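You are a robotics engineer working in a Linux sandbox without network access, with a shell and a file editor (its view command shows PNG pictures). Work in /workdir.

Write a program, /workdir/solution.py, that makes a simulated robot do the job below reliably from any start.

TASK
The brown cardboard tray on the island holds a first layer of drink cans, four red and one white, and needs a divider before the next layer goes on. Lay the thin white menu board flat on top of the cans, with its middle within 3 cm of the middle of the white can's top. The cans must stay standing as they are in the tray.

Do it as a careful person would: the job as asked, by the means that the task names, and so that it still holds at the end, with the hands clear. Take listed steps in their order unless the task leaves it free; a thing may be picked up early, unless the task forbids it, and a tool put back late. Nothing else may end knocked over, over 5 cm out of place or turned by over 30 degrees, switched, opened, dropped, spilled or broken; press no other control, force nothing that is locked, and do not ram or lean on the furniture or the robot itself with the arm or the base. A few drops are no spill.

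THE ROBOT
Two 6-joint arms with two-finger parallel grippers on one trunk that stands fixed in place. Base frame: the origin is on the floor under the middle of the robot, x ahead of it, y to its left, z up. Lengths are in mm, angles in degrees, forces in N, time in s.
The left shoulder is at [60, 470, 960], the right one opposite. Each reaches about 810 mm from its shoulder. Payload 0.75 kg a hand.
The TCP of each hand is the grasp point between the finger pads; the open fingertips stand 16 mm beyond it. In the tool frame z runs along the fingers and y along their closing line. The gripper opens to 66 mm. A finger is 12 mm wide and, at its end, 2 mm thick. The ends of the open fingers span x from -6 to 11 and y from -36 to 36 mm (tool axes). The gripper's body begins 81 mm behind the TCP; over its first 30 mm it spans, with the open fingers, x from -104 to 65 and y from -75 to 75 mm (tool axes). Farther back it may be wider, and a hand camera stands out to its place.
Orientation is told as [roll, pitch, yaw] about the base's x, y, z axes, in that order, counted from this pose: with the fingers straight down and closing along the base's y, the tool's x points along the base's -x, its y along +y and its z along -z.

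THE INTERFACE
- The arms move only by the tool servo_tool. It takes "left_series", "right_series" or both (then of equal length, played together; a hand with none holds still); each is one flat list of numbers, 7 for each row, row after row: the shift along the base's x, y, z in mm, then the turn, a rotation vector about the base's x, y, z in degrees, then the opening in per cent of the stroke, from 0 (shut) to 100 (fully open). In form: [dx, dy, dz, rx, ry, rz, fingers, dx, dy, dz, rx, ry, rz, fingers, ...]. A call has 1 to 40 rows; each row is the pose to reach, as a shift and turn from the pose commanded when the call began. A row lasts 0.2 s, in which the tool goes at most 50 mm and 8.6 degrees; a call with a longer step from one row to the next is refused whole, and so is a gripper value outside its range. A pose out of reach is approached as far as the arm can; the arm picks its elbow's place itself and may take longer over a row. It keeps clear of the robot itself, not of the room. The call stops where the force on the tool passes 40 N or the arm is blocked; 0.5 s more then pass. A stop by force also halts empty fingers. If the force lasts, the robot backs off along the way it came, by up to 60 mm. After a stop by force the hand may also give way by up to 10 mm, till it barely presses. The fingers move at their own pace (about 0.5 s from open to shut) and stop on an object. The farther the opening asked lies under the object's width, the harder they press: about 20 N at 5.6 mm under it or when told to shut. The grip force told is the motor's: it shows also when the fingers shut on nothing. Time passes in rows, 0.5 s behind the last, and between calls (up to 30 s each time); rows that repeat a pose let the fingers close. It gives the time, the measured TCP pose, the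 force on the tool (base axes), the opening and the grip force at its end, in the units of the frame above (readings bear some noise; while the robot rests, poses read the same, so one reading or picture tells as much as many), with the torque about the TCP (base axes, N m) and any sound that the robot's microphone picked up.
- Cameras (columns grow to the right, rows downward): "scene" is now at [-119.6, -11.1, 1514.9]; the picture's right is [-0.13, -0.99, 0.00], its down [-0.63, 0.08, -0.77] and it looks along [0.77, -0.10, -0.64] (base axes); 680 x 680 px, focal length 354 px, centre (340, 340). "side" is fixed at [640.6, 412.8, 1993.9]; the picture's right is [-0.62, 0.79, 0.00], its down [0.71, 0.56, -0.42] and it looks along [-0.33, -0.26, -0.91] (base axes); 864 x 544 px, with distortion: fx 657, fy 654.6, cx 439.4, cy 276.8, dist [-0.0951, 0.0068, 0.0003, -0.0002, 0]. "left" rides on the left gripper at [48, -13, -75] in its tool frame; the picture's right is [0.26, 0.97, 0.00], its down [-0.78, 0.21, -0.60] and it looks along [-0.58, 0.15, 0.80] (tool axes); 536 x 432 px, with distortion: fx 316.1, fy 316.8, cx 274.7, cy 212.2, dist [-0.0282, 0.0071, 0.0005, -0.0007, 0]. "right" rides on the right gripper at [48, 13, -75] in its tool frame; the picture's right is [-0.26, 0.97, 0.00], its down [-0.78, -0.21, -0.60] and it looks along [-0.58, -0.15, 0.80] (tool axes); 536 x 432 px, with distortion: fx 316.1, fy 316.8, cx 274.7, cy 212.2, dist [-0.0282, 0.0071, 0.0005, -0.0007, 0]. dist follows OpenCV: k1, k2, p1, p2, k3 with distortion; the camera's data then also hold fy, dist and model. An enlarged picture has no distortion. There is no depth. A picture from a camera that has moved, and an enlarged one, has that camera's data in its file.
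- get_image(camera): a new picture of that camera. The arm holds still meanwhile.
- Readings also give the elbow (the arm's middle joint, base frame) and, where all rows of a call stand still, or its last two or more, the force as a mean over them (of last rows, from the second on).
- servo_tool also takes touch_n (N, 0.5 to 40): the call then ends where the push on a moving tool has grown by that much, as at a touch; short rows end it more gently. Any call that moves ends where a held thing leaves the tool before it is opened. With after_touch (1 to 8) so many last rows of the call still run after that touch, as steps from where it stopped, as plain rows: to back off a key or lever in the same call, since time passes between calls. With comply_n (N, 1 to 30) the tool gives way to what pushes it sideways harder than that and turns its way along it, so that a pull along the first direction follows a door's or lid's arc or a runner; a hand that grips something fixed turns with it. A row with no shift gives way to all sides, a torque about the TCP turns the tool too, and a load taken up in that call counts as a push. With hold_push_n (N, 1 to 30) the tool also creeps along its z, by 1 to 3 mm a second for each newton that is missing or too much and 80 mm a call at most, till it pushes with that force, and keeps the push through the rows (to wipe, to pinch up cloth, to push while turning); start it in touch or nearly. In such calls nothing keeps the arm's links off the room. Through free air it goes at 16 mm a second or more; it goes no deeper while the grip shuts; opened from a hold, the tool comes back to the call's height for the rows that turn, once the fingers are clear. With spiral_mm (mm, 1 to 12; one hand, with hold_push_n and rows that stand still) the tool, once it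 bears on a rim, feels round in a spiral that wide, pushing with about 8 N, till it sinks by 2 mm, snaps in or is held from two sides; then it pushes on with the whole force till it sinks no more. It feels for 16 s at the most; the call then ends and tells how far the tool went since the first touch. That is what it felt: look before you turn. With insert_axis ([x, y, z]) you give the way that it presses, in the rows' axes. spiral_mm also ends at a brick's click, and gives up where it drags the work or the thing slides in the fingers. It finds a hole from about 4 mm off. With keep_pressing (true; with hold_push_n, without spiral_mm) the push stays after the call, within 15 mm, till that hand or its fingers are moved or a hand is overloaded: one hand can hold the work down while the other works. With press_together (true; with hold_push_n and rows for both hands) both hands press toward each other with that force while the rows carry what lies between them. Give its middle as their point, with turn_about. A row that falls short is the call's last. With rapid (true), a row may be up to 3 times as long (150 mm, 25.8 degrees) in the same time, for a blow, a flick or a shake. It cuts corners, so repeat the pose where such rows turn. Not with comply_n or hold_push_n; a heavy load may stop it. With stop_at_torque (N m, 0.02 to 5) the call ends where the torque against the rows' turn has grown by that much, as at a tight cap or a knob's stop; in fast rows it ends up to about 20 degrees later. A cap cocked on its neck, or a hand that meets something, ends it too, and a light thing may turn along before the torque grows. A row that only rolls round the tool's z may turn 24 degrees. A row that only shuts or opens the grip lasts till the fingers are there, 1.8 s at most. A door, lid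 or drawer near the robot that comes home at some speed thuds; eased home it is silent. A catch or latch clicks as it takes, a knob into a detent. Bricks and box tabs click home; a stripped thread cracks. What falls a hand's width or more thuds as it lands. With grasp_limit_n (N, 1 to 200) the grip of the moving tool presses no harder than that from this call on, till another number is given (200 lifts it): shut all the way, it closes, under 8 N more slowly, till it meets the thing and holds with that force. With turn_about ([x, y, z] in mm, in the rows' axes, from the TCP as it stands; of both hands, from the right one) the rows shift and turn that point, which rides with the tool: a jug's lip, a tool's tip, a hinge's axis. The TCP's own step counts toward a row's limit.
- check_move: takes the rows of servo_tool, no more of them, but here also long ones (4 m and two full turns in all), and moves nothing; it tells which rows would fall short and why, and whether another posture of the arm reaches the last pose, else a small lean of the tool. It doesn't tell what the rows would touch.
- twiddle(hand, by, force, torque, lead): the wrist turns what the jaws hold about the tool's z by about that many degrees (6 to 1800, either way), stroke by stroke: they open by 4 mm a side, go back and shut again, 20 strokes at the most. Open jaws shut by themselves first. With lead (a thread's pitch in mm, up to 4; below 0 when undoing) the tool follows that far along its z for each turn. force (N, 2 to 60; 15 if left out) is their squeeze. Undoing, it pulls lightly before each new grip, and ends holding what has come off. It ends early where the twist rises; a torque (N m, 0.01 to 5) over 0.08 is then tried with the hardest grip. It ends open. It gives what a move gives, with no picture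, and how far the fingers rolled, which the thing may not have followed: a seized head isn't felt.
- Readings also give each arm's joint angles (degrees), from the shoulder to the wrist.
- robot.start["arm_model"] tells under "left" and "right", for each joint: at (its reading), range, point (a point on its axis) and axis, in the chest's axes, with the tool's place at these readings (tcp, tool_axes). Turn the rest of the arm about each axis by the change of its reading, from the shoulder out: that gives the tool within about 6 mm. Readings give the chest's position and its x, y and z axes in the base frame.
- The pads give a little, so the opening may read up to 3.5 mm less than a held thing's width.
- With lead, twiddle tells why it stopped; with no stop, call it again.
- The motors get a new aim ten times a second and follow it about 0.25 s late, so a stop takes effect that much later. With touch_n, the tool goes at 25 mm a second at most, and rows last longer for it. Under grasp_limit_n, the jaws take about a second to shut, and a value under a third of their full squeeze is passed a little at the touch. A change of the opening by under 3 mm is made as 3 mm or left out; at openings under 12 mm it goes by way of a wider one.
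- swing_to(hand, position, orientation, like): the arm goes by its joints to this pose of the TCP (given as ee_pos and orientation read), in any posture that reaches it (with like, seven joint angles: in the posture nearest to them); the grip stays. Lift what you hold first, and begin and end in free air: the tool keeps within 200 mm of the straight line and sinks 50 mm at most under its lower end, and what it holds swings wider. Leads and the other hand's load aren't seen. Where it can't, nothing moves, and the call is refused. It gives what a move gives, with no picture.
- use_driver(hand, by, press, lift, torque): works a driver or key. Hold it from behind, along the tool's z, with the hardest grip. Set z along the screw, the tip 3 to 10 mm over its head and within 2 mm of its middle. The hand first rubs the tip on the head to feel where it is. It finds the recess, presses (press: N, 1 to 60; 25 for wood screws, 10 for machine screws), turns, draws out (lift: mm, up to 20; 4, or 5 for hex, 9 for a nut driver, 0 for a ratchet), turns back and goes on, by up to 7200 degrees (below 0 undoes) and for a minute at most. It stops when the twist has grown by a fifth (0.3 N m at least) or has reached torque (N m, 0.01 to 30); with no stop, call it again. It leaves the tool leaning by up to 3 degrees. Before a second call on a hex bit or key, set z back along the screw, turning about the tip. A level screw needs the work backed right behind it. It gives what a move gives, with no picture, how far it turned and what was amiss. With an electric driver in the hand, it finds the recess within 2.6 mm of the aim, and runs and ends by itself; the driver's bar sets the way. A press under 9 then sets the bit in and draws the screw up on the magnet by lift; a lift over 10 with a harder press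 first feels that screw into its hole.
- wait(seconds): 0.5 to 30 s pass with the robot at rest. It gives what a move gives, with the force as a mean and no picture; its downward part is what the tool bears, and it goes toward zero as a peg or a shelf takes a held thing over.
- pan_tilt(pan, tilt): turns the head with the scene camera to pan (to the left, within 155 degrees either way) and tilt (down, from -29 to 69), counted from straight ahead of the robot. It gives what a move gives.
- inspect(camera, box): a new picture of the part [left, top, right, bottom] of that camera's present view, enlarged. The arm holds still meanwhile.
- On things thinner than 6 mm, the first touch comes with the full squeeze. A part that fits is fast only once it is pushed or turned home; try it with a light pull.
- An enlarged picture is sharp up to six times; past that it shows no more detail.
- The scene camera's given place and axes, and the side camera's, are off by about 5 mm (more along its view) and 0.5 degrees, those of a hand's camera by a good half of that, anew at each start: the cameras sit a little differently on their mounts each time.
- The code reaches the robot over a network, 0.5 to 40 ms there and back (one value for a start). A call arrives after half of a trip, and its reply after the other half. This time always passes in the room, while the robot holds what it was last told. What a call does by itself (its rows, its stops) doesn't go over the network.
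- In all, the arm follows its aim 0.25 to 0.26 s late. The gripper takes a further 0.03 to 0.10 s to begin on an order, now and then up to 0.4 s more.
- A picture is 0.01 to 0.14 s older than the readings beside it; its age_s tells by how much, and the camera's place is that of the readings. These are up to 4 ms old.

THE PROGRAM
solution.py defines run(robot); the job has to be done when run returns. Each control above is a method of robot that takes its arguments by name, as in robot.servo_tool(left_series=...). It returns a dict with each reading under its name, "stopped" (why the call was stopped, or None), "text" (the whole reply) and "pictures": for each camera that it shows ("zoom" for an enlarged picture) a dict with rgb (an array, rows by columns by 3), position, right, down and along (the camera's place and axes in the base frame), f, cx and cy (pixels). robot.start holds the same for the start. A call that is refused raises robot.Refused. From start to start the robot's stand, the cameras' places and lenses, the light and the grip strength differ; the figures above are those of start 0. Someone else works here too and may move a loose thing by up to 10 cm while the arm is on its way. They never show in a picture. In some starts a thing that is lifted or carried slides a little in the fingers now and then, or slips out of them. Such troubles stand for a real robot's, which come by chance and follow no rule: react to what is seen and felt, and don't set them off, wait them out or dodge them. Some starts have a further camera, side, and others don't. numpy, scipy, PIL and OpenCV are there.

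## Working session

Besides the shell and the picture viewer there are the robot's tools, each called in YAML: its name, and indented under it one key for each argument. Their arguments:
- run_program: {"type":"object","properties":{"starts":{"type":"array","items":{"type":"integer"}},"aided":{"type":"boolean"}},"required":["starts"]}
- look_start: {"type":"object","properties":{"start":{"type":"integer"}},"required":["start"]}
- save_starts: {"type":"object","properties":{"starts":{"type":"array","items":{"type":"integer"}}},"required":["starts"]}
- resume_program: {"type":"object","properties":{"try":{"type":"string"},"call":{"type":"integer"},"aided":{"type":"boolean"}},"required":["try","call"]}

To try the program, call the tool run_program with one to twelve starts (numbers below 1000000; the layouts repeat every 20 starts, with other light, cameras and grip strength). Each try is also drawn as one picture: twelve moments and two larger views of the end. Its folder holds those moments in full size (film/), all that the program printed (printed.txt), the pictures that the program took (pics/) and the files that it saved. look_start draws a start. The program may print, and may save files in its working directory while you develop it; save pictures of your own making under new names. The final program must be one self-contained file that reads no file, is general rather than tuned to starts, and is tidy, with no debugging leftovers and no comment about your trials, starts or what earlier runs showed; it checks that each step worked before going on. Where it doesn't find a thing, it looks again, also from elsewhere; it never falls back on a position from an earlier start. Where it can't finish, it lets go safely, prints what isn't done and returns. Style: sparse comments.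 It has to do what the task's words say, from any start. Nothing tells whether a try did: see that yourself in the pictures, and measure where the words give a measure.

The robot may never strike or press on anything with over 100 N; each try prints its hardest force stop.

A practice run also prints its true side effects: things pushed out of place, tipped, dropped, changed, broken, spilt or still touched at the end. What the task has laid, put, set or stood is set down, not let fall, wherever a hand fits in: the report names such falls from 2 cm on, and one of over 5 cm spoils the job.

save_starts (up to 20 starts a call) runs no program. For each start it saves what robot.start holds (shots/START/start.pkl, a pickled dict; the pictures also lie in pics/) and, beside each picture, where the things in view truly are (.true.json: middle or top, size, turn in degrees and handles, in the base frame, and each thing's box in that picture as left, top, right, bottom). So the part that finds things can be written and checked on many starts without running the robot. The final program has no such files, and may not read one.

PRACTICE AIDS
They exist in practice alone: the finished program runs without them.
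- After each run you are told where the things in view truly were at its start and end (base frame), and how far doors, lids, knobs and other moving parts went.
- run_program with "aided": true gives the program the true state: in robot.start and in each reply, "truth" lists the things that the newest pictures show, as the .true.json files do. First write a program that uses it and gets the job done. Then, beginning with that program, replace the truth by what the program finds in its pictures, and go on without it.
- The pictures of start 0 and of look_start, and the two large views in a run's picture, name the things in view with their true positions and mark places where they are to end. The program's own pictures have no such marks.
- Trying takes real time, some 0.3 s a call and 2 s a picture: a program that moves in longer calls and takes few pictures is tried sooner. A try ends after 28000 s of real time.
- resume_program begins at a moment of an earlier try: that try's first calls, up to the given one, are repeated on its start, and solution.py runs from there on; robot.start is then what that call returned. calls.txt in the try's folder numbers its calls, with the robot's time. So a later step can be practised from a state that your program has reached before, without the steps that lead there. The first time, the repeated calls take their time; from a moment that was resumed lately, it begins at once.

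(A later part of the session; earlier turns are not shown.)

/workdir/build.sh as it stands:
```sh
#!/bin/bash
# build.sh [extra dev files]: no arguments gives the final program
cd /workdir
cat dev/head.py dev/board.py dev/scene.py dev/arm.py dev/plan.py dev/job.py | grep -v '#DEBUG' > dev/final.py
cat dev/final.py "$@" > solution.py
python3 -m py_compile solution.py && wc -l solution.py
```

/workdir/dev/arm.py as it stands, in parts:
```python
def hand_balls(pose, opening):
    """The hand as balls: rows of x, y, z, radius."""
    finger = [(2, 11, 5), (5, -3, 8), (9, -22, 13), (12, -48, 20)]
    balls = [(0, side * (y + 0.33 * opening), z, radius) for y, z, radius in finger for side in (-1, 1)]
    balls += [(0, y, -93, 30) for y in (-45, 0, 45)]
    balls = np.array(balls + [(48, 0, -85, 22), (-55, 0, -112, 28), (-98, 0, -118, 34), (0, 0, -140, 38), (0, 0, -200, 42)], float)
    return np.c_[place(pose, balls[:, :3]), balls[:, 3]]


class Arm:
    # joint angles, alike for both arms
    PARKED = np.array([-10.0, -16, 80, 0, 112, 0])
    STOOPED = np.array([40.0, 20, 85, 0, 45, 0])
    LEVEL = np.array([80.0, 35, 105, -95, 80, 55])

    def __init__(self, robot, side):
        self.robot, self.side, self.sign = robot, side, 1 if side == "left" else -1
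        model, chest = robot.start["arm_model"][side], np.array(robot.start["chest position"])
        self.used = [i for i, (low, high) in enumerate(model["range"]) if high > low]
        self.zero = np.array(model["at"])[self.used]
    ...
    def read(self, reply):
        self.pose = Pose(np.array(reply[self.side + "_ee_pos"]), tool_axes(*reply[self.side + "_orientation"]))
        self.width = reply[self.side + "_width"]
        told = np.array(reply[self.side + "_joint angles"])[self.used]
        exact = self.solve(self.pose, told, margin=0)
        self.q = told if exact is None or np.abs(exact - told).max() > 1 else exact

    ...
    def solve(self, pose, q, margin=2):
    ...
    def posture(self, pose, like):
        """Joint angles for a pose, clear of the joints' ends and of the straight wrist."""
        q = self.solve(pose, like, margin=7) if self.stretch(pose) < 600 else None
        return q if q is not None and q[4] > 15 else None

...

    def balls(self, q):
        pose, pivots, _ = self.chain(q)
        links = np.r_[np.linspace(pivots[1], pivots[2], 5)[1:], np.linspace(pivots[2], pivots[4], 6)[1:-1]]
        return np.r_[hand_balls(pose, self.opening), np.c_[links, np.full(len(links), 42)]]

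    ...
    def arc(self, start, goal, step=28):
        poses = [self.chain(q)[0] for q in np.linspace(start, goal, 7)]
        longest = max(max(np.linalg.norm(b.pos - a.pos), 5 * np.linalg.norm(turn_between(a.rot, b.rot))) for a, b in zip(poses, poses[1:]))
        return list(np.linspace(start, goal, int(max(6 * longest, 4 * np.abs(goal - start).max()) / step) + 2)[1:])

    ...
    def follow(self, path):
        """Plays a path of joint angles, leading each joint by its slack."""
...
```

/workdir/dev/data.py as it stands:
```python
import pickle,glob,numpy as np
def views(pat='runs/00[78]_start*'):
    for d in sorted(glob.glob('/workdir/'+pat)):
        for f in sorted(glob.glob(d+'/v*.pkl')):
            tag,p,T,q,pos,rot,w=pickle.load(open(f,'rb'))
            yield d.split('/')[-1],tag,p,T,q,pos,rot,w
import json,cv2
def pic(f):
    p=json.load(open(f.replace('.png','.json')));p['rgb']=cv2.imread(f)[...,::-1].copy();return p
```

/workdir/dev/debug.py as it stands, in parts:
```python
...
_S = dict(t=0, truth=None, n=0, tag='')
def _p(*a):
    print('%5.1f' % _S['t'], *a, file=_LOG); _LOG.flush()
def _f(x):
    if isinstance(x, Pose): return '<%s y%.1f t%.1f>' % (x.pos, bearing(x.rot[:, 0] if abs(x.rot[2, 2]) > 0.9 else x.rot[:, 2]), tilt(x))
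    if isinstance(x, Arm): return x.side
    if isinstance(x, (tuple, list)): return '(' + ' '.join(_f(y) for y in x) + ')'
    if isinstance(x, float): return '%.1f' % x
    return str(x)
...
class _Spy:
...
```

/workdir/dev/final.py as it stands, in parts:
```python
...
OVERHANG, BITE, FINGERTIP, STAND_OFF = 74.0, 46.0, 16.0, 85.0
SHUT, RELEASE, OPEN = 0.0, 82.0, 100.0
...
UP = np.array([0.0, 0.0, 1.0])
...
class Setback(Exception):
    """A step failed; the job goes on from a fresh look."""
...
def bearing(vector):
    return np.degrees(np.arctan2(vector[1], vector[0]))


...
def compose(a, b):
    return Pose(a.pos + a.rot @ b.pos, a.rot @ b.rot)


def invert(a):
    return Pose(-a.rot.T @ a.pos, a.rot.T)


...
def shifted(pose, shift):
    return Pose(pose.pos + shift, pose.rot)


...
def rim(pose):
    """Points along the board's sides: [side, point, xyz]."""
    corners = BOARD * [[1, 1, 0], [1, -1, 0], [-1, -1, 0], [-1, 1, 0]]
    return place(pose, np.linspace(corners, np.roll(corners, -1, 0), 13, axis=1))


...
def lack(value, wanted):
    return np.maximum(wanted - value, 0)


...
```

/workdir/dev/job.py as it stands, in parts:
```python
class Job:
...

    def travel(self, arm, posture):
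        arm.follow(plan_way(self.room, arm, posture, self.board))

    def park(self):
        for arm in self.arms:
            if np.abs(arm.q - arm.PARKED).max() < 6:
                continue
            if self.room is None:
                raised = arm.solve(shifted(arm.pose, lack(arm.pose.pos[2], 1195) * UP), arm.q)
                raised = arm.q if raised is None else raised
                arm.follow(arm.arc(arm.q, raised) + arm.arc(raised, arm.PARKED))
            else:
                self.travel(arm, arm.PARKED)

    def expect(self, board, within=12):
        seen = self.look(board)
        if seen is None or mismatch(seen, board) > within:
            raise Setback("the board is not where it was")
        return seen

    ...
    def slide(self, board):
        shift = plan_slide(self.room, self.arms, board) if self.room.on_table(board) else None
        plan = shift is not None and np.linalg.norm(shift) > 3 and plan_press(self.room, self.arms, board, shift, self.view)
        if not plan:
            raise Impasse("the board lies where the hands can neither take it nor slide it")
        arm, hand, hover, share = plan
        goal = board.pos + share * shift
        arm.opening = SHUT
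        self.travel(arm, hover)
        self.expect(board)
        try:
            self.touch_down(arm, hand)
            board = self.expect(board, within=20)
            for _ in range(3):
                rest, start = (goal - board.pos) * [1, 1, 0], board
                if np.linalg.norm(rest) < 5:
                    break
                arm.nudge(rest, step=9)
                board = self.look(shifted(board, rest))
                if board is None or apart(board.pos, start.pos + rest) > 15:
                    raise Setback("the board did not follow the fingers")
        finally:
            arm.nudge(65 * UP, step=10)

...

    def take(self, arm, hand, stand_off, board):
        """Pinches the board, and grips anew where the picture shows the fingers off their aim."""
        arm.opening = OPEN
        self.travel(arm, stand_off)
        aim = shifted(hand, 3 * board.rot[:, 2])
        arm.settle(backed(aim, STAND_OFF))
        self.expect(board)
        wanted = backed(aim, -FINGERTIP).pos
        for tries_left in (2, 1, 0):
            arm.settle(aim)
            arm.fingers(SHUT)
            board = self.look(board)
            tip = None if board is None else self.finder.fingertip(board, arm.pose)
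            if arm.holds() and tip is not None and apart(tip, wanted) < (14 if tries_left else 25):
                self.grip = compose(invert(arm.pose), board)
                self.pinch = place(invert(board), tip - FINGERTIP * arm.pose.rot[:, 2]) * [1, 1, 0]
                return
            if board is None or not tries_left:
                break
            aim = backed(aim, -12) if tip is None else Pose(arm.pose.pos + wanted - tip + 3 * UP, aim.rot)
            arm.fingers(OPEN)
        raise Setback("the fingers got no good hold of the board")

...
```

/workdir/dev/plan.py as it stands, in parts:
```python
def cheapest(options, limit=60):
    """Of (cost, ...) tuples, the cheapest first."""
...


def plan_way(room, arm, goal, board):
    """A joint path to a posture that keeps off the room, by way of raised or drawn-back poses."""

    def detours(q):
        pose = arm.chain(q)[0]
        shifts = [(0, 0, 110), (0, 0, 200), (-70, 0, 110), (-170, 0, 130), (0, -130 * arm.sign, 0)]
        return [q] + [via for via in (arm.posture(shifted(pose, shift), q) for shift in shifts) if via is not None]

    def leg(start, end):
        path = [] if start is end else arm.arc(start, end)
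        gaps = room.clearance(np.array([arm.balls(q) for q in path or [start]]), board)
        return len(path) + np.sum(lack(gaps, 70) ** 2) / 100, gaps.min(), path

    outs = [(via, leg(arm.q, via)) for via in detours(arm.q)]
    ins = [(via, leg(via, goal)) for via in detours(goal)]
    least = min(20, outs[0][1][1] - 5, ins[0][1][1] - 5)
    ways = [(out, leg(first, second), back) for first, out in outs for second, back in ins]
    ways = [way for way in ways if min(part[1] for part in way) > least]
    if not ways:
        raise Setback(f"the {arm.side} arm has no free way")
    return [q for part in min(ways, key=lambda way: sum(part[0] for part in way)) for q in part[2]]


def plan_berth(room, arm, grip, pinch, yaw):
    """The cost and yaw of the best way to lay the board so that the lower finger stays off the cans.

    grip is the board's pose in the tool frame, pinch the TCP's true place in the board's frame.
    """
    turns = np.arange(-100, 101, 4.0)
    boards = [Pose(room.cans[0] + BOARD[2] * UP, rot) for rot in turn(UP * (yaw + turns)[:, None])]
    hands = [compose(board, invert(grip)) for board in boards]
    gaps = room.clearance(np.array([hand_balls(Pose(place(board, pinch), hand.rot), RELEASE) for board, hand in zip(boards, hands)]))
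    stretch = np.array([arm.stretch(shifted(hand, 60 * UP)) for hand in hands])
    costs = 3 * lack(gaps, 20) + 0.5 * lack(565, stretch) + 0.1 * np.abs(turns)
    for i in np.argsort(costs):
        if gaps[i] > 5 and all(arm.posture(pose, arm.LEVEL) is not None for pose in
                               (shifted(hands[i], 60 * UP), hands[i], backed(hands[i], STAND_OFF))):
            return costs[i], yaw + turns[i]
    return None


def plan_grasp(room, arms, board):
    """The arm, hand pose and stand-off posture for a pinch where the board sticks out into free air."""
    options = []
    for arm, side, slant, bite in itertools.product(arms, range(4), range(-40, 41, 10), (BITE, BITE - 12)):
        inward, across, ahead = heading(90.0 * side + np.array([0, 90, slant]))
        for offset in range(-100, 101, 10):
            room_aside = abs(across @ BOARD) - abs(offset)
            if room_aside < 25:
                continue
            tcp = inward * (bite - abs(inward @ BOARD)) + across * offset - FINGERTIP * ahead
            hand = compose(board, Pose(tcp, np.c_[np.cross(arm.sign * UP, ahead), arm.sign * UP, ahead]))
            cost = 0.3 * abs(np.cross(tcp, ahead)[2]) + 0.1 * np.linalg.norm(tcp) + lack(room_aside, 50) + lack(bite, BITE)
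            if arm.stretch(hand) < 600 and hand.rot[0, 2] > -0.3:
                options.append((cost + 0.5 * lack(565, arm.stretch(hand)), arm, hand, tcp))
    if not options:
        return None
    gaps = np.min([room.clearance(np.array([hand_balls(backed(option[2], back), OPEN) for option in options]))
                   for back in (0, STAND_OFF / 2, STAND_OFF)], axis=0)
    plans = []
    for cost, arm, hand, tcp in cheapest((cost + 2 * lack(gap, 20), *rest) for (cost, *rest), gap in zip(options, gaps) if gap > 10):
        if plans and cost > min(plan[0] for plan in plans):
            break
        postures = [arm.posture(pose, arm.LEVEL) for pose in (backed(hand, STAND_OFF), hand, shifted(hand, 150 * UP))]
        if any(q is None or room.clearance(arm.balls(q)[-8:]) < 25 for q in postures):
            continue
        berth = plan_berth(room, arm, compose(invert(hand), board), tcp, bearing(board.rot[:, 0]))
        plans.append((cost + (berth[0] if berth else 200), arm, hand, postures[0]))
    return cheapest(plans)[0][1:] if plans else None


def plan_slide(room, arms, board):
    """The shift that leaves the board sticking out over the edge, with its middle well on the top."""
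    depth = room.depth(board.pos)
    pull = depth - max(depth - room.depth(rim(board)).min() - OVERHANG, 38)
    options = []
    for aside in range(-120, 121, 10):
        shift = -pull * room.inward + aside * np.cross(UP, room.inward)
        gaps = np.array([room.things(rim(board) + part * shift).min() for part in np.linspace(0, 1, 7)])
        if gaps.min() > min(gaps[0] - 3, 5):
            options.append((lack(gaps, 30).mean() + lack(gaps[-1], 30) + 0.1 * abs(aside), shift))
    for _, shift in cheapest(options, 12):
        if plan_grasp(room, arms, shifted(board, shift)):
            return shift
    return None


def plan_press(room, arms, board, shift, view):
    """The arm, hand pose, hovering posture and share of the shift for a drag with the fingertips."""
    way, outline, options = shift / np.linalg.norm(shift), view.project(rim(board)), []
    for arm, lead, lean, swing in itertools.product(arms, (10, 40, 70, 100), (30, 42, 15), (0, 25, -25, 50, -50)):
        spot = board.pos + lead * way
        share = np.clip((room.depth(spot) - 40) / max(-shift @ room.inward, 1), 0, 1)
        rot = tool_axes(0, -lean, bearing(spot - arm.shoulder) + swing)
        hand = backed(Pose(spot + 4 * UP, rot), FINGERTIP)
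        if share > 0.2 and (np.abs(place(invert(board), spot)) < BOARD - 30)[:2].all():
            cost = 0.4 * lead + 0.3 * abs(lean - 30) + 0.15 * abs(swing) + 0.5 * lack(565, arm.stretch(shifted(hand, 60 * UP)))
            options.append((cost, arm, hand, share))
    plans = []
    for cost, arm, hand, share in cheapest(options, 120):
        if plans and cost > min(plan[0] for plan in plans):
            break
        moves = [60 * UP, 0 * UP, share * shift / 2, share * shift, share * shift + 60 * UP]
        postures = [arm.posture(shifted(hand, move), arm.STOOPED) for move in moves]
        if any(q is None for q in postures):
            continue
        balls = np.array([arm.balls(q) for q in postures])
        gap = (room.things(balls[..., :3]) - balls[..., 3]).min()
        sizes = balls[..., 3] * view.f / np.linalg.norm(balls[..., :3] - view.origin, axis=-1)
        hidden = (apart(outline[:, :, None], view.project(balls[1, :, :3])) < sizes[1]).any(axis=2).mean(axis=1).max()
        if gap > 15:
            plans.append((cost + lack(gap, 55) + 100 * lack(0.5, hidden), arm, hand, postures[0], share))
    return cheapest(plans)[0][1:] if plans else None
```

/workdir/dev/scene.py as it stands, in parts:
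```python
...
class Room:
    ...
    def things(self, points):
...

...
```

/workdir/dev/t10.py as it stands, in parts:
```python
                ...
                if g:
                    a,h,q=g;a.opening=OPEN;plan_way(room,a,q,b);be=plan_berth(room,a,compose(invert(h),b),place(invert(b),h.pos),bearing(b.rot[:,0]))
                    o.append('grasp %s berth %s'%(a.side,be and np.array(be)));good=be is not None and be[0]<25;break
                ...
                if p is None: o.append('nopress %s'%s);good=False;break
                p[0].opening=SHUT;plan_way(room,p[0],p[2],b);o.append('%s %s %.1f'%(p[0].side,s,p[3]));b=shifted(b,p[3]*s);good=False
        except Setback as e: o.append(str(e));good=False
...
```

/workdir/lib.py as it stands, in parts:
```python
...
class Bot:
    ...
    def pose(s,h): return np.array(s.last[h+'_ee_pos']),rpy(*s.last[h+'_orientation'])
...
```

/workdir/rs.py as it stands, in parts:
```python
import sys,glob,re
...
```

```bash
cd /workdir && python3 - <<'E'
s=open('dev/arm.py').read()
s=s.replace("np.array([-10.0, -16, 80, 0, 112, 0])","np.array([-5.0, -32, 90, 0, 112, 0])")
s=s.replace("def balls(self, q):","def balls(self, q, opening=OPEN):").replace("hand_balls(pose, self.opening)","hand_balls(pose, opening)")
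open('dev/arm.py','w').write(s)
s=open('dev/plan.py').read()
s=s.replace('''        return [q] + [via for via in (arm.posture(shifted(pose, shift), q) for shift in shifts) if via is not None]
''','''        vias = [arm.posture(shifted(pose, shift), q) for shift in shifts]
        return [q, np.r_[q[0], arm.PARKED[1:]]] + [via for via in vias if via is not None]
''')
s=s.replace("by way of raised or drawn-back poses","by way of tucked, raised or drawn-back poses")
s=s.replace('''        raise Setback(f"the {arm.side} arm has no free way")
''','''        return None
''')
s=s.replace('''        berth = plan_berth(room, arm, compose(invert(hand), board), tcp, bearing(board.rot[:, 0]))
        plans.append((cost + (berth[0] if berth else 200), arm, hand, postures[0]))
    return cheapest(plans)[0][1:] if plans else None
''','''        berth = plan_berth(room, arm, compose(invert(hand), board), tcp, bearing(board.rot[:, 0]))
        plans.append((cost + (berth[0] if berth else 200), arm, postures[0], hand))
    return first_with_way(room, plans, board)
''')
s=s.replace('''arm, hand, postures[0], share))
    return cheapest(plans)[0][1:] if plans else None
''','''arm, postures[0], hand, share))
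    return first_with_way(room, plans, board)
''')
s=s.replace("balls = np.array([arm.balls(q) for q in postures])","balls = np.array([arm.balls(q, SHUT) for q in postures])")
s=s.replace('''def plan_berth(''','''def first_with_way(room, plans, board):
    """The cheapest (cost, arm, posture, ...) plan that the arm can get to, as (arm, way, ...)."""
    for _, arm, posture, *rest in cheapest(plans, 8):
        way = plan_way(room, arm, posture, board)
        if way:
            return (arm, way, *rest)
    return None


def plan_berth(''')
s=s.replace("The arm, hand pose and stand-off posture for a pinch","The arm, its way and the hand's pose for a pinch").replace("The arm, hand pose, hovering posture and share of the shift for a drag","The arm, its way, the hand's pose and the share of the shift for a drag")
open('dev/plan.py','w').write(s)
s=open('dev/job.py').read()
s=s.replace('''    def travel(self, arm, posture):
        arm.follow(plan_way(self.room, arm, posture, self.board))

''','')
i=s.index("    def park(self");j=s.index("    def expect(self")
s=s[:i]+'''    def park(self):
        """Takes both hands up and out of the picture."""
        for arm in self.arms:
            if np.abs(arm.q - arm.PARKED).max() < 6:
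                continue
            way = self.room and self.room.tray and plan_way(self.room, arm, arm.PARKED, self.board)
            if not way:
                raised = arm.solve(shifted(arm.pose, lack(arm.pose.pos[2], 1195) * UP), arm.q)
                raised = arm.q if raised is None else raised
                way = arm.arc(arm.q, raised) + arm.arc(raised, arm.PARKED)
            arm.follow(way)

'''+s[j:]
s=s.replace("arm, hand, hover, share = plan","arm, way, hand, share = plan").replace("self.travel(arm, hover)","arm.follow(way)")
s=s.replace("self.travel(arm, stand_off)","arm.follow(way)").replace("arm, hand, stand_off, board","arm, way, hand, board")
open('dev/job.py','w').write(s)
s=open('dev/t10.py').read()
s=s.replace("a,h,q=g;a.opening=OPEN;plan_way(room,a,q,b);","a,q,h=g;").replace("p[0].opening=SHUT;plan_way(room,p[0],p[2],b);","")
open('dev/t10.py','w').write(s)
s=open('dev/debug.py').read()
s=s.replace("    if isinstance(x, (tuple, list)):","    if isinstance(x, list) and len(x) > 12: return '[%d]' % len(x)\n    if isinstance(x, (tuple, list)):")
open('dev/debug.py','w').write(s)
E
./build.sh dev/debug.py; python3 dev/t10.py 3 011_start120 010_start9 > /tmp/a.txt & python3 dev/t10.py 2 010_start11 010_start12; wait; cat /tmp/a.txt
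```

```text
1010 solution.py
010_start11 30 30 42
010_start12 30 30 39
011_start120 30 30 46
   [57. -4.] -38 ['noslide']
010_start9 29 30 40
```

```bash
cd /workdir && python3 - <<'E'
s=open('dev/plan.py').read()
i=s.index("def plan_slide(");j=s.index("def plan_press(")
s=s[:i]+'''def plan_slide(room, arms, board, sidestep=True):
    """The shift that leaves the board sticking out over the edge, or else a side step that opens a way there."""
    depth, along = room.depth(board.pos), np.cross(UP, room.inward)
    pull = (max(depth - room.depth(rim(board)).min() - OVERHANG, 38) - depth) * room.inward

    def free(shifts, limit):
        options = []
        for shift in shifts:
            gaps = np.array([room.things(rim(board) + part * shift).min() for part in np.linspace(0, 1, 9)])
            if gaps.min() > min(gaps[0] - 3, 5):
                options.append((lack(gaps, 30).mean() + lack(gaps[-1], 30) + 0.1 * abs(shift @ along), shift))
        return [shift for _, shift in cheapest(options, limit)]

    for shift in free([pull + aside * along for aside in range(-120, 121, 10)], 8):
        if plan_grasp(room, arms, shifted(board, shift)):
            return shift
    for shift in free([aside * along for aside in range(-285, 286, 30)], 20) if sidestep else []:
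        if plan_slide(room, arms, shifted(board, shift), sidestep=False) is not None:
            return shift
    return None


'''+s[j:]
open('dev/plan.py','w').write(s)
E
cat > dev/slip.py <<'E'


_rng = np.random.default_rng(int(1000 * 1) )
_get = _Spy.__getattr__
_carry = Job.carry
def _carry2(self, arm, goal):
    if 'armed' not in _S:
        rng = np.random.default_rng(int(self.robot.start['pictures']['scene']['f'] * 10))
        _S['armed'] = int(rng.integers(3, 42)); _p('PRINT slip after rows', _S['armed'])
    return _carry(self, arm, goal)
Job.carry = _carry2
def _get2(self, k):
    f = _get(self, k)
    if k != 'servo_tool': return f
    def call(**kw):
        (key, rows), = kw.items(); n = len(rows) // 7; left = _S.get('armed', -1)
        if left < 0: return f(**kw)
        if left >= n:
            _S['armed'] -= n; return f(**kw)
        _S['armed'] = -1
        f(**{key: rows[:7 * (left + 1)]})
        f(**{key: [0, 0, 0, 0, 0, 0, 100] * 6})
        rep = dict(f(**{key: [0, 0, 0, 0, 0, 0, 0] * 4})); rep['stopped'] = 'test: left the tool'
        return rep
    return call
_Spy.__getattr__ = _get2
E
./build.sh dev/debug.py dev/slip.py; python3 dev/t10.py 3 011_start120 010_start9
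```

```text
1042 solution.py
011_start120 30 30 45
   [57. -4.] -38 ['noslide']
010_start9 29 30 41
```

run_program:
  starts: [20,21,22,23,24,26]
  aided: true

```text
start 20: the program ran to its end; ended at 125 s after 79 calls; force stops 0; side effects: none; picture: runs/012_start20/film.png
truly, at the start (base frame, mm): magnetic menu board middle [560.0, 80.0, 922.0], turned -90.0 degrees; soda can middle [540.0, -170.0, 985.0], turned -90.0 degrees; fork middle [425.0, 348.0, 1015.0], turned 48.0 degrees; fork middle [422.0, 345.0, 1015.0], turned 48.0 degrees; fork middle [458.0, 386.0, 1020.0], turned 48.0 degrees; fork middle [466.0, 394.0, 1020.0], turned 47.0 degrees; spoon middle [453.0, 294.0, 1020.0], turned -132.0 degrees; spoon middle [444.0, 285.0, 1021.0], turned -132.0 degrees; spoon middle [489.0, 335.0, 1016.0], turned -132.0 degrees; spoon middle [484.0, 330.0, 1015.0], turned -132.0 degrees; cutlery caddy middle [455.0, 340.0, 994.0], turned -42.0 degrees; soda can middle [485.0, -95.0, 985.0], turned -90.0 degrees; soda can middle [485.0, -245.0, 985.0], turned -90.0 degrees; cardboard tray middle [540.0, -170.0, 955.0], turned -90.0 degrees; soda can middle [595.0, -95.0, 985.0], turned -90.0 degrees; soda can middle [595.0, -245.0, 985.0], turned -90.0 degrees
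truly, at the end (base frame, mm): magnetic menu board middle [538.0, -174.0, 1048.0], turned -102.0 degrees; soda can middle [540.0, -170.0, 985.0], turned -90.0 degrees; fork middle [422.0, 345.0, 1015.0], turned 48.0 degrees; fork middle [425.0, 348.0, 1015.0], turned 48.0 degrees; fork middle [458.0, 386.0, 1020.0], turned 48.0 degrees; fork middle [466.0, 394.0, 1020.0], turned 47.0 degrees; spoon middle [444.0, 285.0, 1021.0], turned -132.0 degrees; spoon middle [453.0, 295.0, 1020.0], turned -132.0 degrees; spoon middle [484.0, 330.0, 1015.0], turned -132.0 degrees; spoon middle [489.0, 335.0, 1016.0], turned -132.0 degrees; cutlery caddy middle [455.0, 340.0, 994.0], turned -42.0 degrees; soda can middle [485.0, -245.0, 985.0], turned -90.0 degrees
Looking again: the right arm was stopped: test: left the tool.
The board lies flat on the cans, 4 mm from the white can's middle.

start 21: the program ran to its end; ended at 138 s after 84 calls; force stops 0; side effects: none; picture: runs/012_start21/film.png
truly, at the start (base frame, mm): magnetic menu board middle [560.0, 180.0, 922.0], turned -90.0 degrees; soda can middle [540.0, -70.0, 985.0], turned -90.0 degrees; spoon middle [444.0, 385.0, 1021.0], turned -132.0 degrees; soda can middle [485.0, -145.0, 985.0], turned -90.0 degrees; spoon middle [453.0, 394.0, 1020.0], turned -132.0 degrees; soda can middle [485.0, 5.0, 985.0], turned -90.0 degrees; fork middle [422.0, 445.0, 1015.0], turned 48.0 degrees; spoon middle [484.0, 430.0, 1015.0], turned -132.0 degrees; fork middle [425.0, 448.0, 1015.0], turned 48.0 degrees; spoon middle [489.0, 435.0, 1016.0], turned -132.0 degrees; cutlery caddy middle [455.0, 440.0, 994.0], turned -42.0 degrees; cardboard tray middle [540.0, -70.0, 955.0], turned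 -90.0 degrees; fork middle [458.0, 486.0, 1020.0], turned 48.0 degrees; soda can middle [595.0, -145.0, 985.0], turned -90.0 degrees; fork middle [466.0, 494.0, 1020.0], turned 47.0 degrees; soda can middle [595.0, 5.0, 985.0], turned -90.0 degrees
truly, at the end (base frame, mm): magnetic menu board middle [539.0, -70.0, 1048.0], turned -99.0 degrees; soda can middle [540.0, -70.0, 985.0], turned -90.0 degrees; fork middle [422.0, 445.0, 1015.0], turned 48.0 degrees; fork middle [425.0, 448.0, 1015.0], turned 48.0 degrees; spoon middle [444.0, 385.0, 1021.0], turned -132.0 degrees; spoon middle [453.0, 395.0, 1020.0], turned -132.0 degrees; fork middle [458.0, 486.0, 1019.0], turned 48.0 degrees; fork middle [466.0, 494.0, 1020.0], turned 47.0 degrees; spoon middle [484.0, 430.0, 1015.0], turned -132.0 degrees; spoon middle [489.0, 435.0, 1016.0], turned -132.0 degrees; cutlery caddy middle [455.0, 440.0, 994.0], turned -42.0 degrees
truly, parts that move: island top near drawer slides from 0 (shut) to 390 (open) mm: 0 at the start, 0 to 0 on the way, 0 at the end
Looking again: the right arm was stopped: test: left the tool.
The board lies flat on the cans, 3 mm from the white can's middle.

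start 22: the program ran to its end; ended at 149 s after 94 calls; force stops 0; side effects: none; picture: runs/012_start22/film.png
truly, at the start (base frame, mm): magnetic menu board middle [510.0, 180.0, 922.0], turned -90.0 degrees; soda can middle [490.0, -70.0, 985.0], turned -90.0 degrees; soda can middle [435.0, -145.0, 985.0], turned -90.0 degrees; soda can middle [435.0, 5.0, 985.0], turned -90.0 degrees; fork middle [416.0, 494.0, 1020.0], turned 47.0 degrees; fork middle [408.0, 486.0, 1020.0], turned 48.0 degrees; cardboard tray middle [490.0, -70.0, 955.0], turned -90.0 degrees; fork middle [375.0, 448.0, 1015.0], turned 48.0 degrees; fork middle [372.0, 445.0, 1015.0], turned 48.0 degrees; soda can middle [545.0, -145.0, 985.0], turned -90.0 degrees; soda can middle [545.0, 5.0, 985.0], turned -90.0 degrees; spoon middle [439.0, 435.0, 1016.0], turned -132.0 degrees; spoon middle [434.0, 430.0, 1015.0], turned -132.0 degrees; cutlery caddy middle [405.0, 440.0, 994.0], turned -42.0 degrees; spoon middle [403.0, 395.0, 1020.0], turned -132.0 degrees; spoon middle [394.0, 385.0, 1021.0], turned -132.0 degrees
truly, at the end (base frame, mm): magnetic menu board middle [491.0, -72.0, 1048.0], turned -107.0 degrees; soda can middle [490.0, -70.0, 985.0], turned -90.0 degrees; fork middle [372.0, 445.0, 1015.0], turned 48.0 degrees; fork middle [375.0, 448.0, 1015.0], turned 48.0 degrees; spoon middle [394.0, 385.0, 1021.0], turned -132.0 degrees; spoon middle [403.0, 395.0, 1020.0], turned -132.0 degrees; fork middle [408.0, 486.0, 1020.0], turned 48.0 degrees; fork middle [416.0, 494.0, 1020.0], turned 47.0 degrees; spoon middle [434.0, 430.0, 1015.0], turned -132.0 degrees; spoon middle [439.0, 435.0, 1016.0], turned -132.0 degrees; cutlery caddy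 middle [405.0, 440.0, 994.0], turned -42.0 degrees
Looking again: the right arm was stopped: test: left the tool.
The board lies flat on the cans, 1 mm from the white can's middle.

start 23: the program ran to its end; ended at 148 s after 100 calls; force stops 0; side effects: none; picture: runs/012_start23/film.png
truly, at the start (base frame, mm): magnetic menu board middle [460.0, 130.0, 922.0], turned -90.0 degrees; soda can middle [440.0, -120.0, 985.0], turned -90.0 degrees; soda can middle [385.0, -45.0, 985.0], turned -90.0 degrees; soda can middle [385.0, -195.0, 985.0], turned -90.0 degrees; spoon middle [344.0, 335.0, 1021.0], turned -132.0 degrees; spoon middle [353.0, 345.0, 1020.0], turned -132.0 degrees; cardboard tray middle [440.0, -120.0, 955.0], turned -90.0 degrees; soda can middle [495.0, -45.0, 985.0], turned -90.0 degrees; soda can middle [495.0, -195.0, 985.0], turned -90.0 degrees; spoon middle [384.0, 380.0, 1015.0], turned -132.0 degrees; spoon middle [389.0, 385.0, 1016.0], turned -132.0 degrees; fork middle [322.0, 395.0, 1015.0], turned 48.0 degrees; fork middle [325.0, 399.0, 1015.0], turned 48.0 degrees; cutlery caddy middle [355.0, 390.0, 994.0], turned -42.0 degrees; fork middle [358.0, 436.0, 1020.0], turned 48.0 degrees; fork middle [366.0, 444.0, 1020.0], turned 47.0 degrees
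truly, at the end (base frame, mm): magnetic menu board middle [439.0, -117.0, 1048.0], turned -81.0 degrees; soda can middle [440.0, -120.0, 985.0], turned -90.0 degrees; fork middle [325.0, 399.0, 1015.0], turned 48.0 degrees; fork middle [358.0, 436.0, 1020.0], turned 48.0 degrees; fork middle [322.0, 395.0, 1015.0], turned 48.0 degrees; fork middle [366.0, 444.0, 1020.0], turned 47.0 degrees; spoon middle [353.0, 345.0, 1020.0], turned -132.0 degrees; spoon middle [344.0, 335.0, 1021.0], turned -132.0 degrees; spoon middle [389.0, 385.0, 1016.0], turned -132.0 degrees; spoon middle [384.0, 380.0, 1015.0], turned -132.0 degrees; cutlery caddy middle [355.0, 390.0, 994.0], turned -42.0 degrees; soda can middle [385.0, -195.0, 985.0], turned -90.0 degrees
Looking again: the left arm was stopped: test: left the tool.
The board lies flat on the cans, 4 mm from the white can's middle.

start 24: the program ran to its end; ended at 130 s after 82 calls; force stops 0; side effects: none; picture: runs/012_start24/film.png
truly, at the start (base frame, mm): magnetic menu board middle [560.0, 80.0, 922.0], turned -90.0 degrees; soda can middle [540.0, -170.0, 985.0], turned -90.0 degrees; soda can middle [485.0, -95.0, 985.0], turned -90.0 degrees; soda can middle [485.0, -245.0, 985.0], turned -90.0 degrees; fork middle [466.0, 394.0, 1020.0], turned 47.0 degrees; fork middle [458.0, 386.0, 1020.0], turned 48.0 degrees; fork middle [425.0, 348.0, 1015.0], turned 48.0 degrees; fork middle [422.0, 345.0, 1015.0], turned 48.0 degrees; cardboard tray middle [540.0, -170.0, 955.0], turned -90.0 degrees; soda can middle [595.0, -95.0, 985.0], turned -90.0 degrees; cutlery caddy middle [455.0, 340.0, 994.0], turned -42.0 degrees; spoon middle [489.0, 335.0, 1016.0], turned -132.0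 degrees; spoon middle [484.0, 330.0, 1015.0], turned -132.0 degrees; soda can middle [595.0, -245.0, 985.0], turned -90.0 degrees; spoon middle [453.0, 294.0, 1020.0], turned -132.0 degrees; spoon middle [444.0, 285.0, 1021.0], turned -132.0 degrees
truly, at the end (base frame, mm): magnetic menu board middle [534.0, -170.0, 1048.0], turned -93.0 degrees; soda can middle [540.0, -170.0, 985.0], turned -90.0 degrees; fork middle [422.0, 345.0, 1015.0], turned 48.0 degrees; fork middle [425.0, 348.0, 1015.0], turned 48.0 degrees; fork middle [458.0, 386.0, 1020.0], turned 48.0 degrees; fork middle [466.0, 394.0, 1020.0], turned 47.0 degrees; spoon middle [444.0, 285.0, 1021.0], turned -132.0 degrees; spoon middle [453.0, 295.0, 1020.0], turned -132.0 degrees; spoon middle [484.0, 330.0, 1015.0], turned -132.0 degrees; spoon middle [489.0, 335.0, 1016.0], turned -132.0 degrees; cutlery caddy middle [455.0, 340.0, 994.0], turned -42.0 degrees; soda can middle [485.0, -245.0, 985.0], turned -90.0 degrees
Looking again: the right arm was stopped: test: left the tool.
The board lies flat on the cans, 4 mm from the white can's middle.

start 26: the program ran to its end; ended at 147 s after 104 calls; force stops 0; side effects: none; picture: runs/012_start26/film.png
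truly, at the start (base frame, mm): magnetic menu board middle [510.0, 180.0, 922.0], turned -90.0 degrees; soda can middle [490.0, -70.0, 985.0], turned -90.0 degrees; soda can middle [435.0, -145.0, 985.0], turned -90.0 degrees; soda can middle [435.0, 5.0, 985.0], turned -90.0 degrees; fork middle [416.0, 494.0, 1020.0], turned 47.0 degrees; fork middle [408.0, 486.0, 1020.0], turned 48.0 degrees; fork middle [375.0, 449.0, 1015.0], turned 48.0 degrees; fork middle [372.0, 445.0, 1015.0], turned 48.0 degrees; cardboard tray middle [490.0, -70.0, 955.0], turned -90.0 degrees; soda can middle [545.0, -145.0, 985.0], turned -90.0 degrees; spoon middle [439.0, 435.0, 1016.0], turned -132.0 degrees; soda can middle [545.0, 5.0, 985.0], turned -90.0 degrees; spoon middle [434.0, 430.0, 1015.0], turned -132.0 degrees; cutlery caddy middle [405.0, 440.0, 994.0], turned -42.0 degrees; spoon middle [402.0, 395.0, 1020.0], turned -132.0 degrees; spoon middle [394.0, 385.0, 1021.0], turned -132.0 degrees
truly, at the end (base frame, mm): magnetic menu board middle [494.0, -71.0, 1048.0], turned -106.0 degrees; soda can middle [490.0, -70.0, 985.0], turned -90.0 degrees; fork middle [372.0, 445.0, 1015.0], turned 48.0 degrees; fork middle [375.0, 449.0, 1015.0], turned 48.0 degrees; spoon middle [394.0, 385.0, 1021.0], turned -132.0 degrees; spoon middle [402.0, 395.0, 1020.0], turned -132.0 degrees; fork middle [408.0, 486.0, 1020.0], turned 48.0 degrees; fork middle [416.0, 494.0, 1020.0], turned 47.0 degrees; spoon middle [434.0, 430.0, 1015.0], turned -132.0 degrees; spoon middle [439.0, 435.0, 1016.0], turned -132.0 degrees; cutlery caddy middle [405.0, 440.0, 994.0], turned -42.0 degrees
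Looking again: the right arm was stopped: test: left the tool.
The board lies flat on the cans, 2 mm from the white can's middle.
```

```bash
cd /workdir && python3 rs.py 012
```

```text
012_start20 toL taR tip [52.1 slip after rows 25] ca [66.5 Looking again: the right arm was stopped: test: left the tool.] taR tip ca lo [124.7 OK 4 mm]
012_start21 toL taR tip tip [58.5 slip after rows 32] ca [74.7 Looking again: the right arm was stopped: test: left the tool.] taR tip tip ca lo [137.5 OK 3 mm]
012_start22 toL taR tip [51.4 slip after rows 40] ca lo ca lo [89.9 Looking again: the right arm was stopped: test: left the tool.] taR tip ca lo [148.5 OK 1 mm]
012_start23 toL taL tip [49.7 slip after rows 30] ca ca lo [89.0 Looking again: the left arm was stopped: test: left the tool.] taL tip ca lo [148.1 OK 4 mm]
012_start24 toL taR tip [50.0 slip after rows 22] ca [68.8 Looking again: the right arm was stopped: test: left the tool.] taL tip tip ca lo [130.2 OK 4 mm]
012_start26 toL taR tip tip [51.7 slip after rows 6] ca ca lo [84.0 Looking again: the right arm was stopped: test: left the tool.] taR tip tip ca lo [146.6 OK 2 mm]
```

```bash
cd /workdir && ls && cat build.sh && wc -l dev/*.py && cat dev/slip.py && cat dev/debug.py
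```

```text
__pycache__
build.sh
dev
exp.py
geo.py
kin.py
lib.py
mont.py
pics
rs.py
runs
shots
solution.py
st.py
start0
summ.py
#!/bin/bash
# build.sh [extra dev files]: no arguments gives the final program
cd /workdir
cat dev/head.py dev/board.py dev/scene.py dev/arm.py dev/plan.py dev/job.py | grep -v '#DEBUG' > dev/final.py
cat dev/final.py "$@" > solution.py
python3 -m py_compile solution.py && wc -l solution.py
   129 dev/arm.py
   106 dev/arm_old.py
   214 dev/board.py
     9 dev/data.py
    59 dev/debug.py
    69 dev/exp.py
   957 dev/final.py
    95 dev/head.py
   249 dev/job.py
   136 dev/plan.py
   136 dev/scene.py
    26 dev/slip.py
    10 dev/t1.py
    34 dev/t10.py
    20 dev/t11.py
    21 dev/t2.py
    20 dev/t3.py
    19 dev/t4.py
    17 dev/t5.py
    16 dev/t6.py
    10 dev/t7.py
    10 dev/t8.py
    18 dev/t9.py
    23 dev/tb.py
  2403 total


_rng = np.random.default_rng(int(1000 * 1) )
_get = _Spy.__getattr__
_carry = Job.carry
def _carry2(self, arm, goal):
    if 'armed' not in _S:
        rng = np.random.default_rng(int(self.robot.start['pictures']['scene']['f'] * 10))
        _S['armed'] = int(rng.integers(3, 42)); _p('PRINT slip after rows', _S['armed'])
    return _carry(self, arm, goal)
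Job.carry = _carry2
def _get2(self, k):
    f = _get(self, k)
    if k != 'servo_tool': return f
    def call(**kw):
        (key, rows), = kw.items(); n = len(rows) // 7; left = _S.get('armed', -1)
        if left < 0: return f(**kw)
        if left >= n:
            _S['armed'] -= n; return f(**kw)
        _S['armed'] = -1
        f(**{key: rows[:7 * (left + 1)]})
        f(**{key: [0, 0, 0, 0, 0, 0, 100] * 6})
        rep = dict(f(**{key: [0, 0, 0, 0, 0, 0, 0] * 4})); rep['stopped'] = 'test: left the tool'
        return rep
    return call
_Spy.__getattr__ = _get2


import sys, pickle, time, traceback
np.set_printoptions(precision=1, suppress=True, linewidth=170)
_LOG = open('log.txt', 'w')
_S = dict(t=0, truth=None, n=0, tag='')
def _p(*a):
    print('%5.1f' % _S['t'], *a, file=_LOG); _LOG.flush()
def _f(x):
    if isinstance(x, Pose): return '<%s y%.1f t%.1f>' % (x.pos, bearing(x.rot[:, 0] if abs(x.rot[2, 2]) > 0.9 else x.rot[:, 2]), tilt(x))
    if isinstance(x, Arm): return x.side
    if isinstance(x, list) and len(x) > 12: return '[%d]' % len(x)
    if isinstance(x, (tuple, list)): return '(' + ' '.join(_f(y) for y in x) + ')'
    if isinstance(x, float): return '%.1f' % x
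    return str(x)
def _truth():
    return [(t['centre'], t['yaw'] + 90, t['tilt']) for t in _S['truth'] or [] if 'menu' in t['name']]
class _Spy:
    def __init__(self, r): self.r = r
    def __getattr__(self, k):
        v = getattr(self.r, k)
        if k in ('start', 'Refused'): return v
        def call(**kw):
            rep = v(**kw)
            _S['t'] = rep.get('time', _S['t']); _S['truth'] = rep.get('truth', _S['truth']); _S['rep'] = rep
            _S['n'] += 1
            if k == 'servo_tool':
                h = 'left' if 'left_series' in kw else 'right'
                snd = [x for kk, x in rep.items() if 'sound' in kk or 'hear' in kk]
                _p('   #%d' % _S['n'], h, len(kw[h + '_series']) // 7, np.array(rep[h + '_ee_pos']), 'F', np.array(rep[h + '_contact_force']), 'w', rep[h + '_width'], rep['stopped'] or '', snd or '')
            return rep
        return call
def _wrap(owner, name, args=False):
    g = globals()
    fn = g[name] if owner is None else getattr(owner, name)
    def w(*a, **k):
        t0 = time.process_time()
        if args: _p(name, _f([x for x in a if isinstance(x, (Pose, Arm))]))
        r = fn(*a, **k)
        if not args: _p(name, '->', _f(r), '%.1fs' % (time.process_time() - t0), _truth() if name == 'look' else '')
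        return r
    if owner is None: g[name] = w
    else: setattr(owner, name, w)
for _n in ('plan_slide', 'plan_press', 'find_edge', 'find_clutter'): _wrap(None, _n)
for _n in ('look', 'cans_stayed'): _wrap(Job, _n)
_wrap(BoardFinder, 'fingertip')
for _n in ('park', 'slide', 'touch_down', 'take', 'carry', 'lower', 'let_go'): _wrap(Job, _n, True)
_note = Job.note_cans
def _note2(self):
    r = _note(self); _p('cans', r, r and self.room.cans[0]); return r
Job.note_cans = _note2
_run = run
def run(robot):
    import builtins
    def pr(*a): _p('PRINT', *a); builtins.print(*a)
    globals()['print'] = lambda *a, **k: builtins.print(*a, **k) if k else pr(*a)
    try: _run(_Spy(robot))
    except Exception:
        traceback.print_exc(file=_LOG); _LOG.flush(); builtins.print('CRASH')
```

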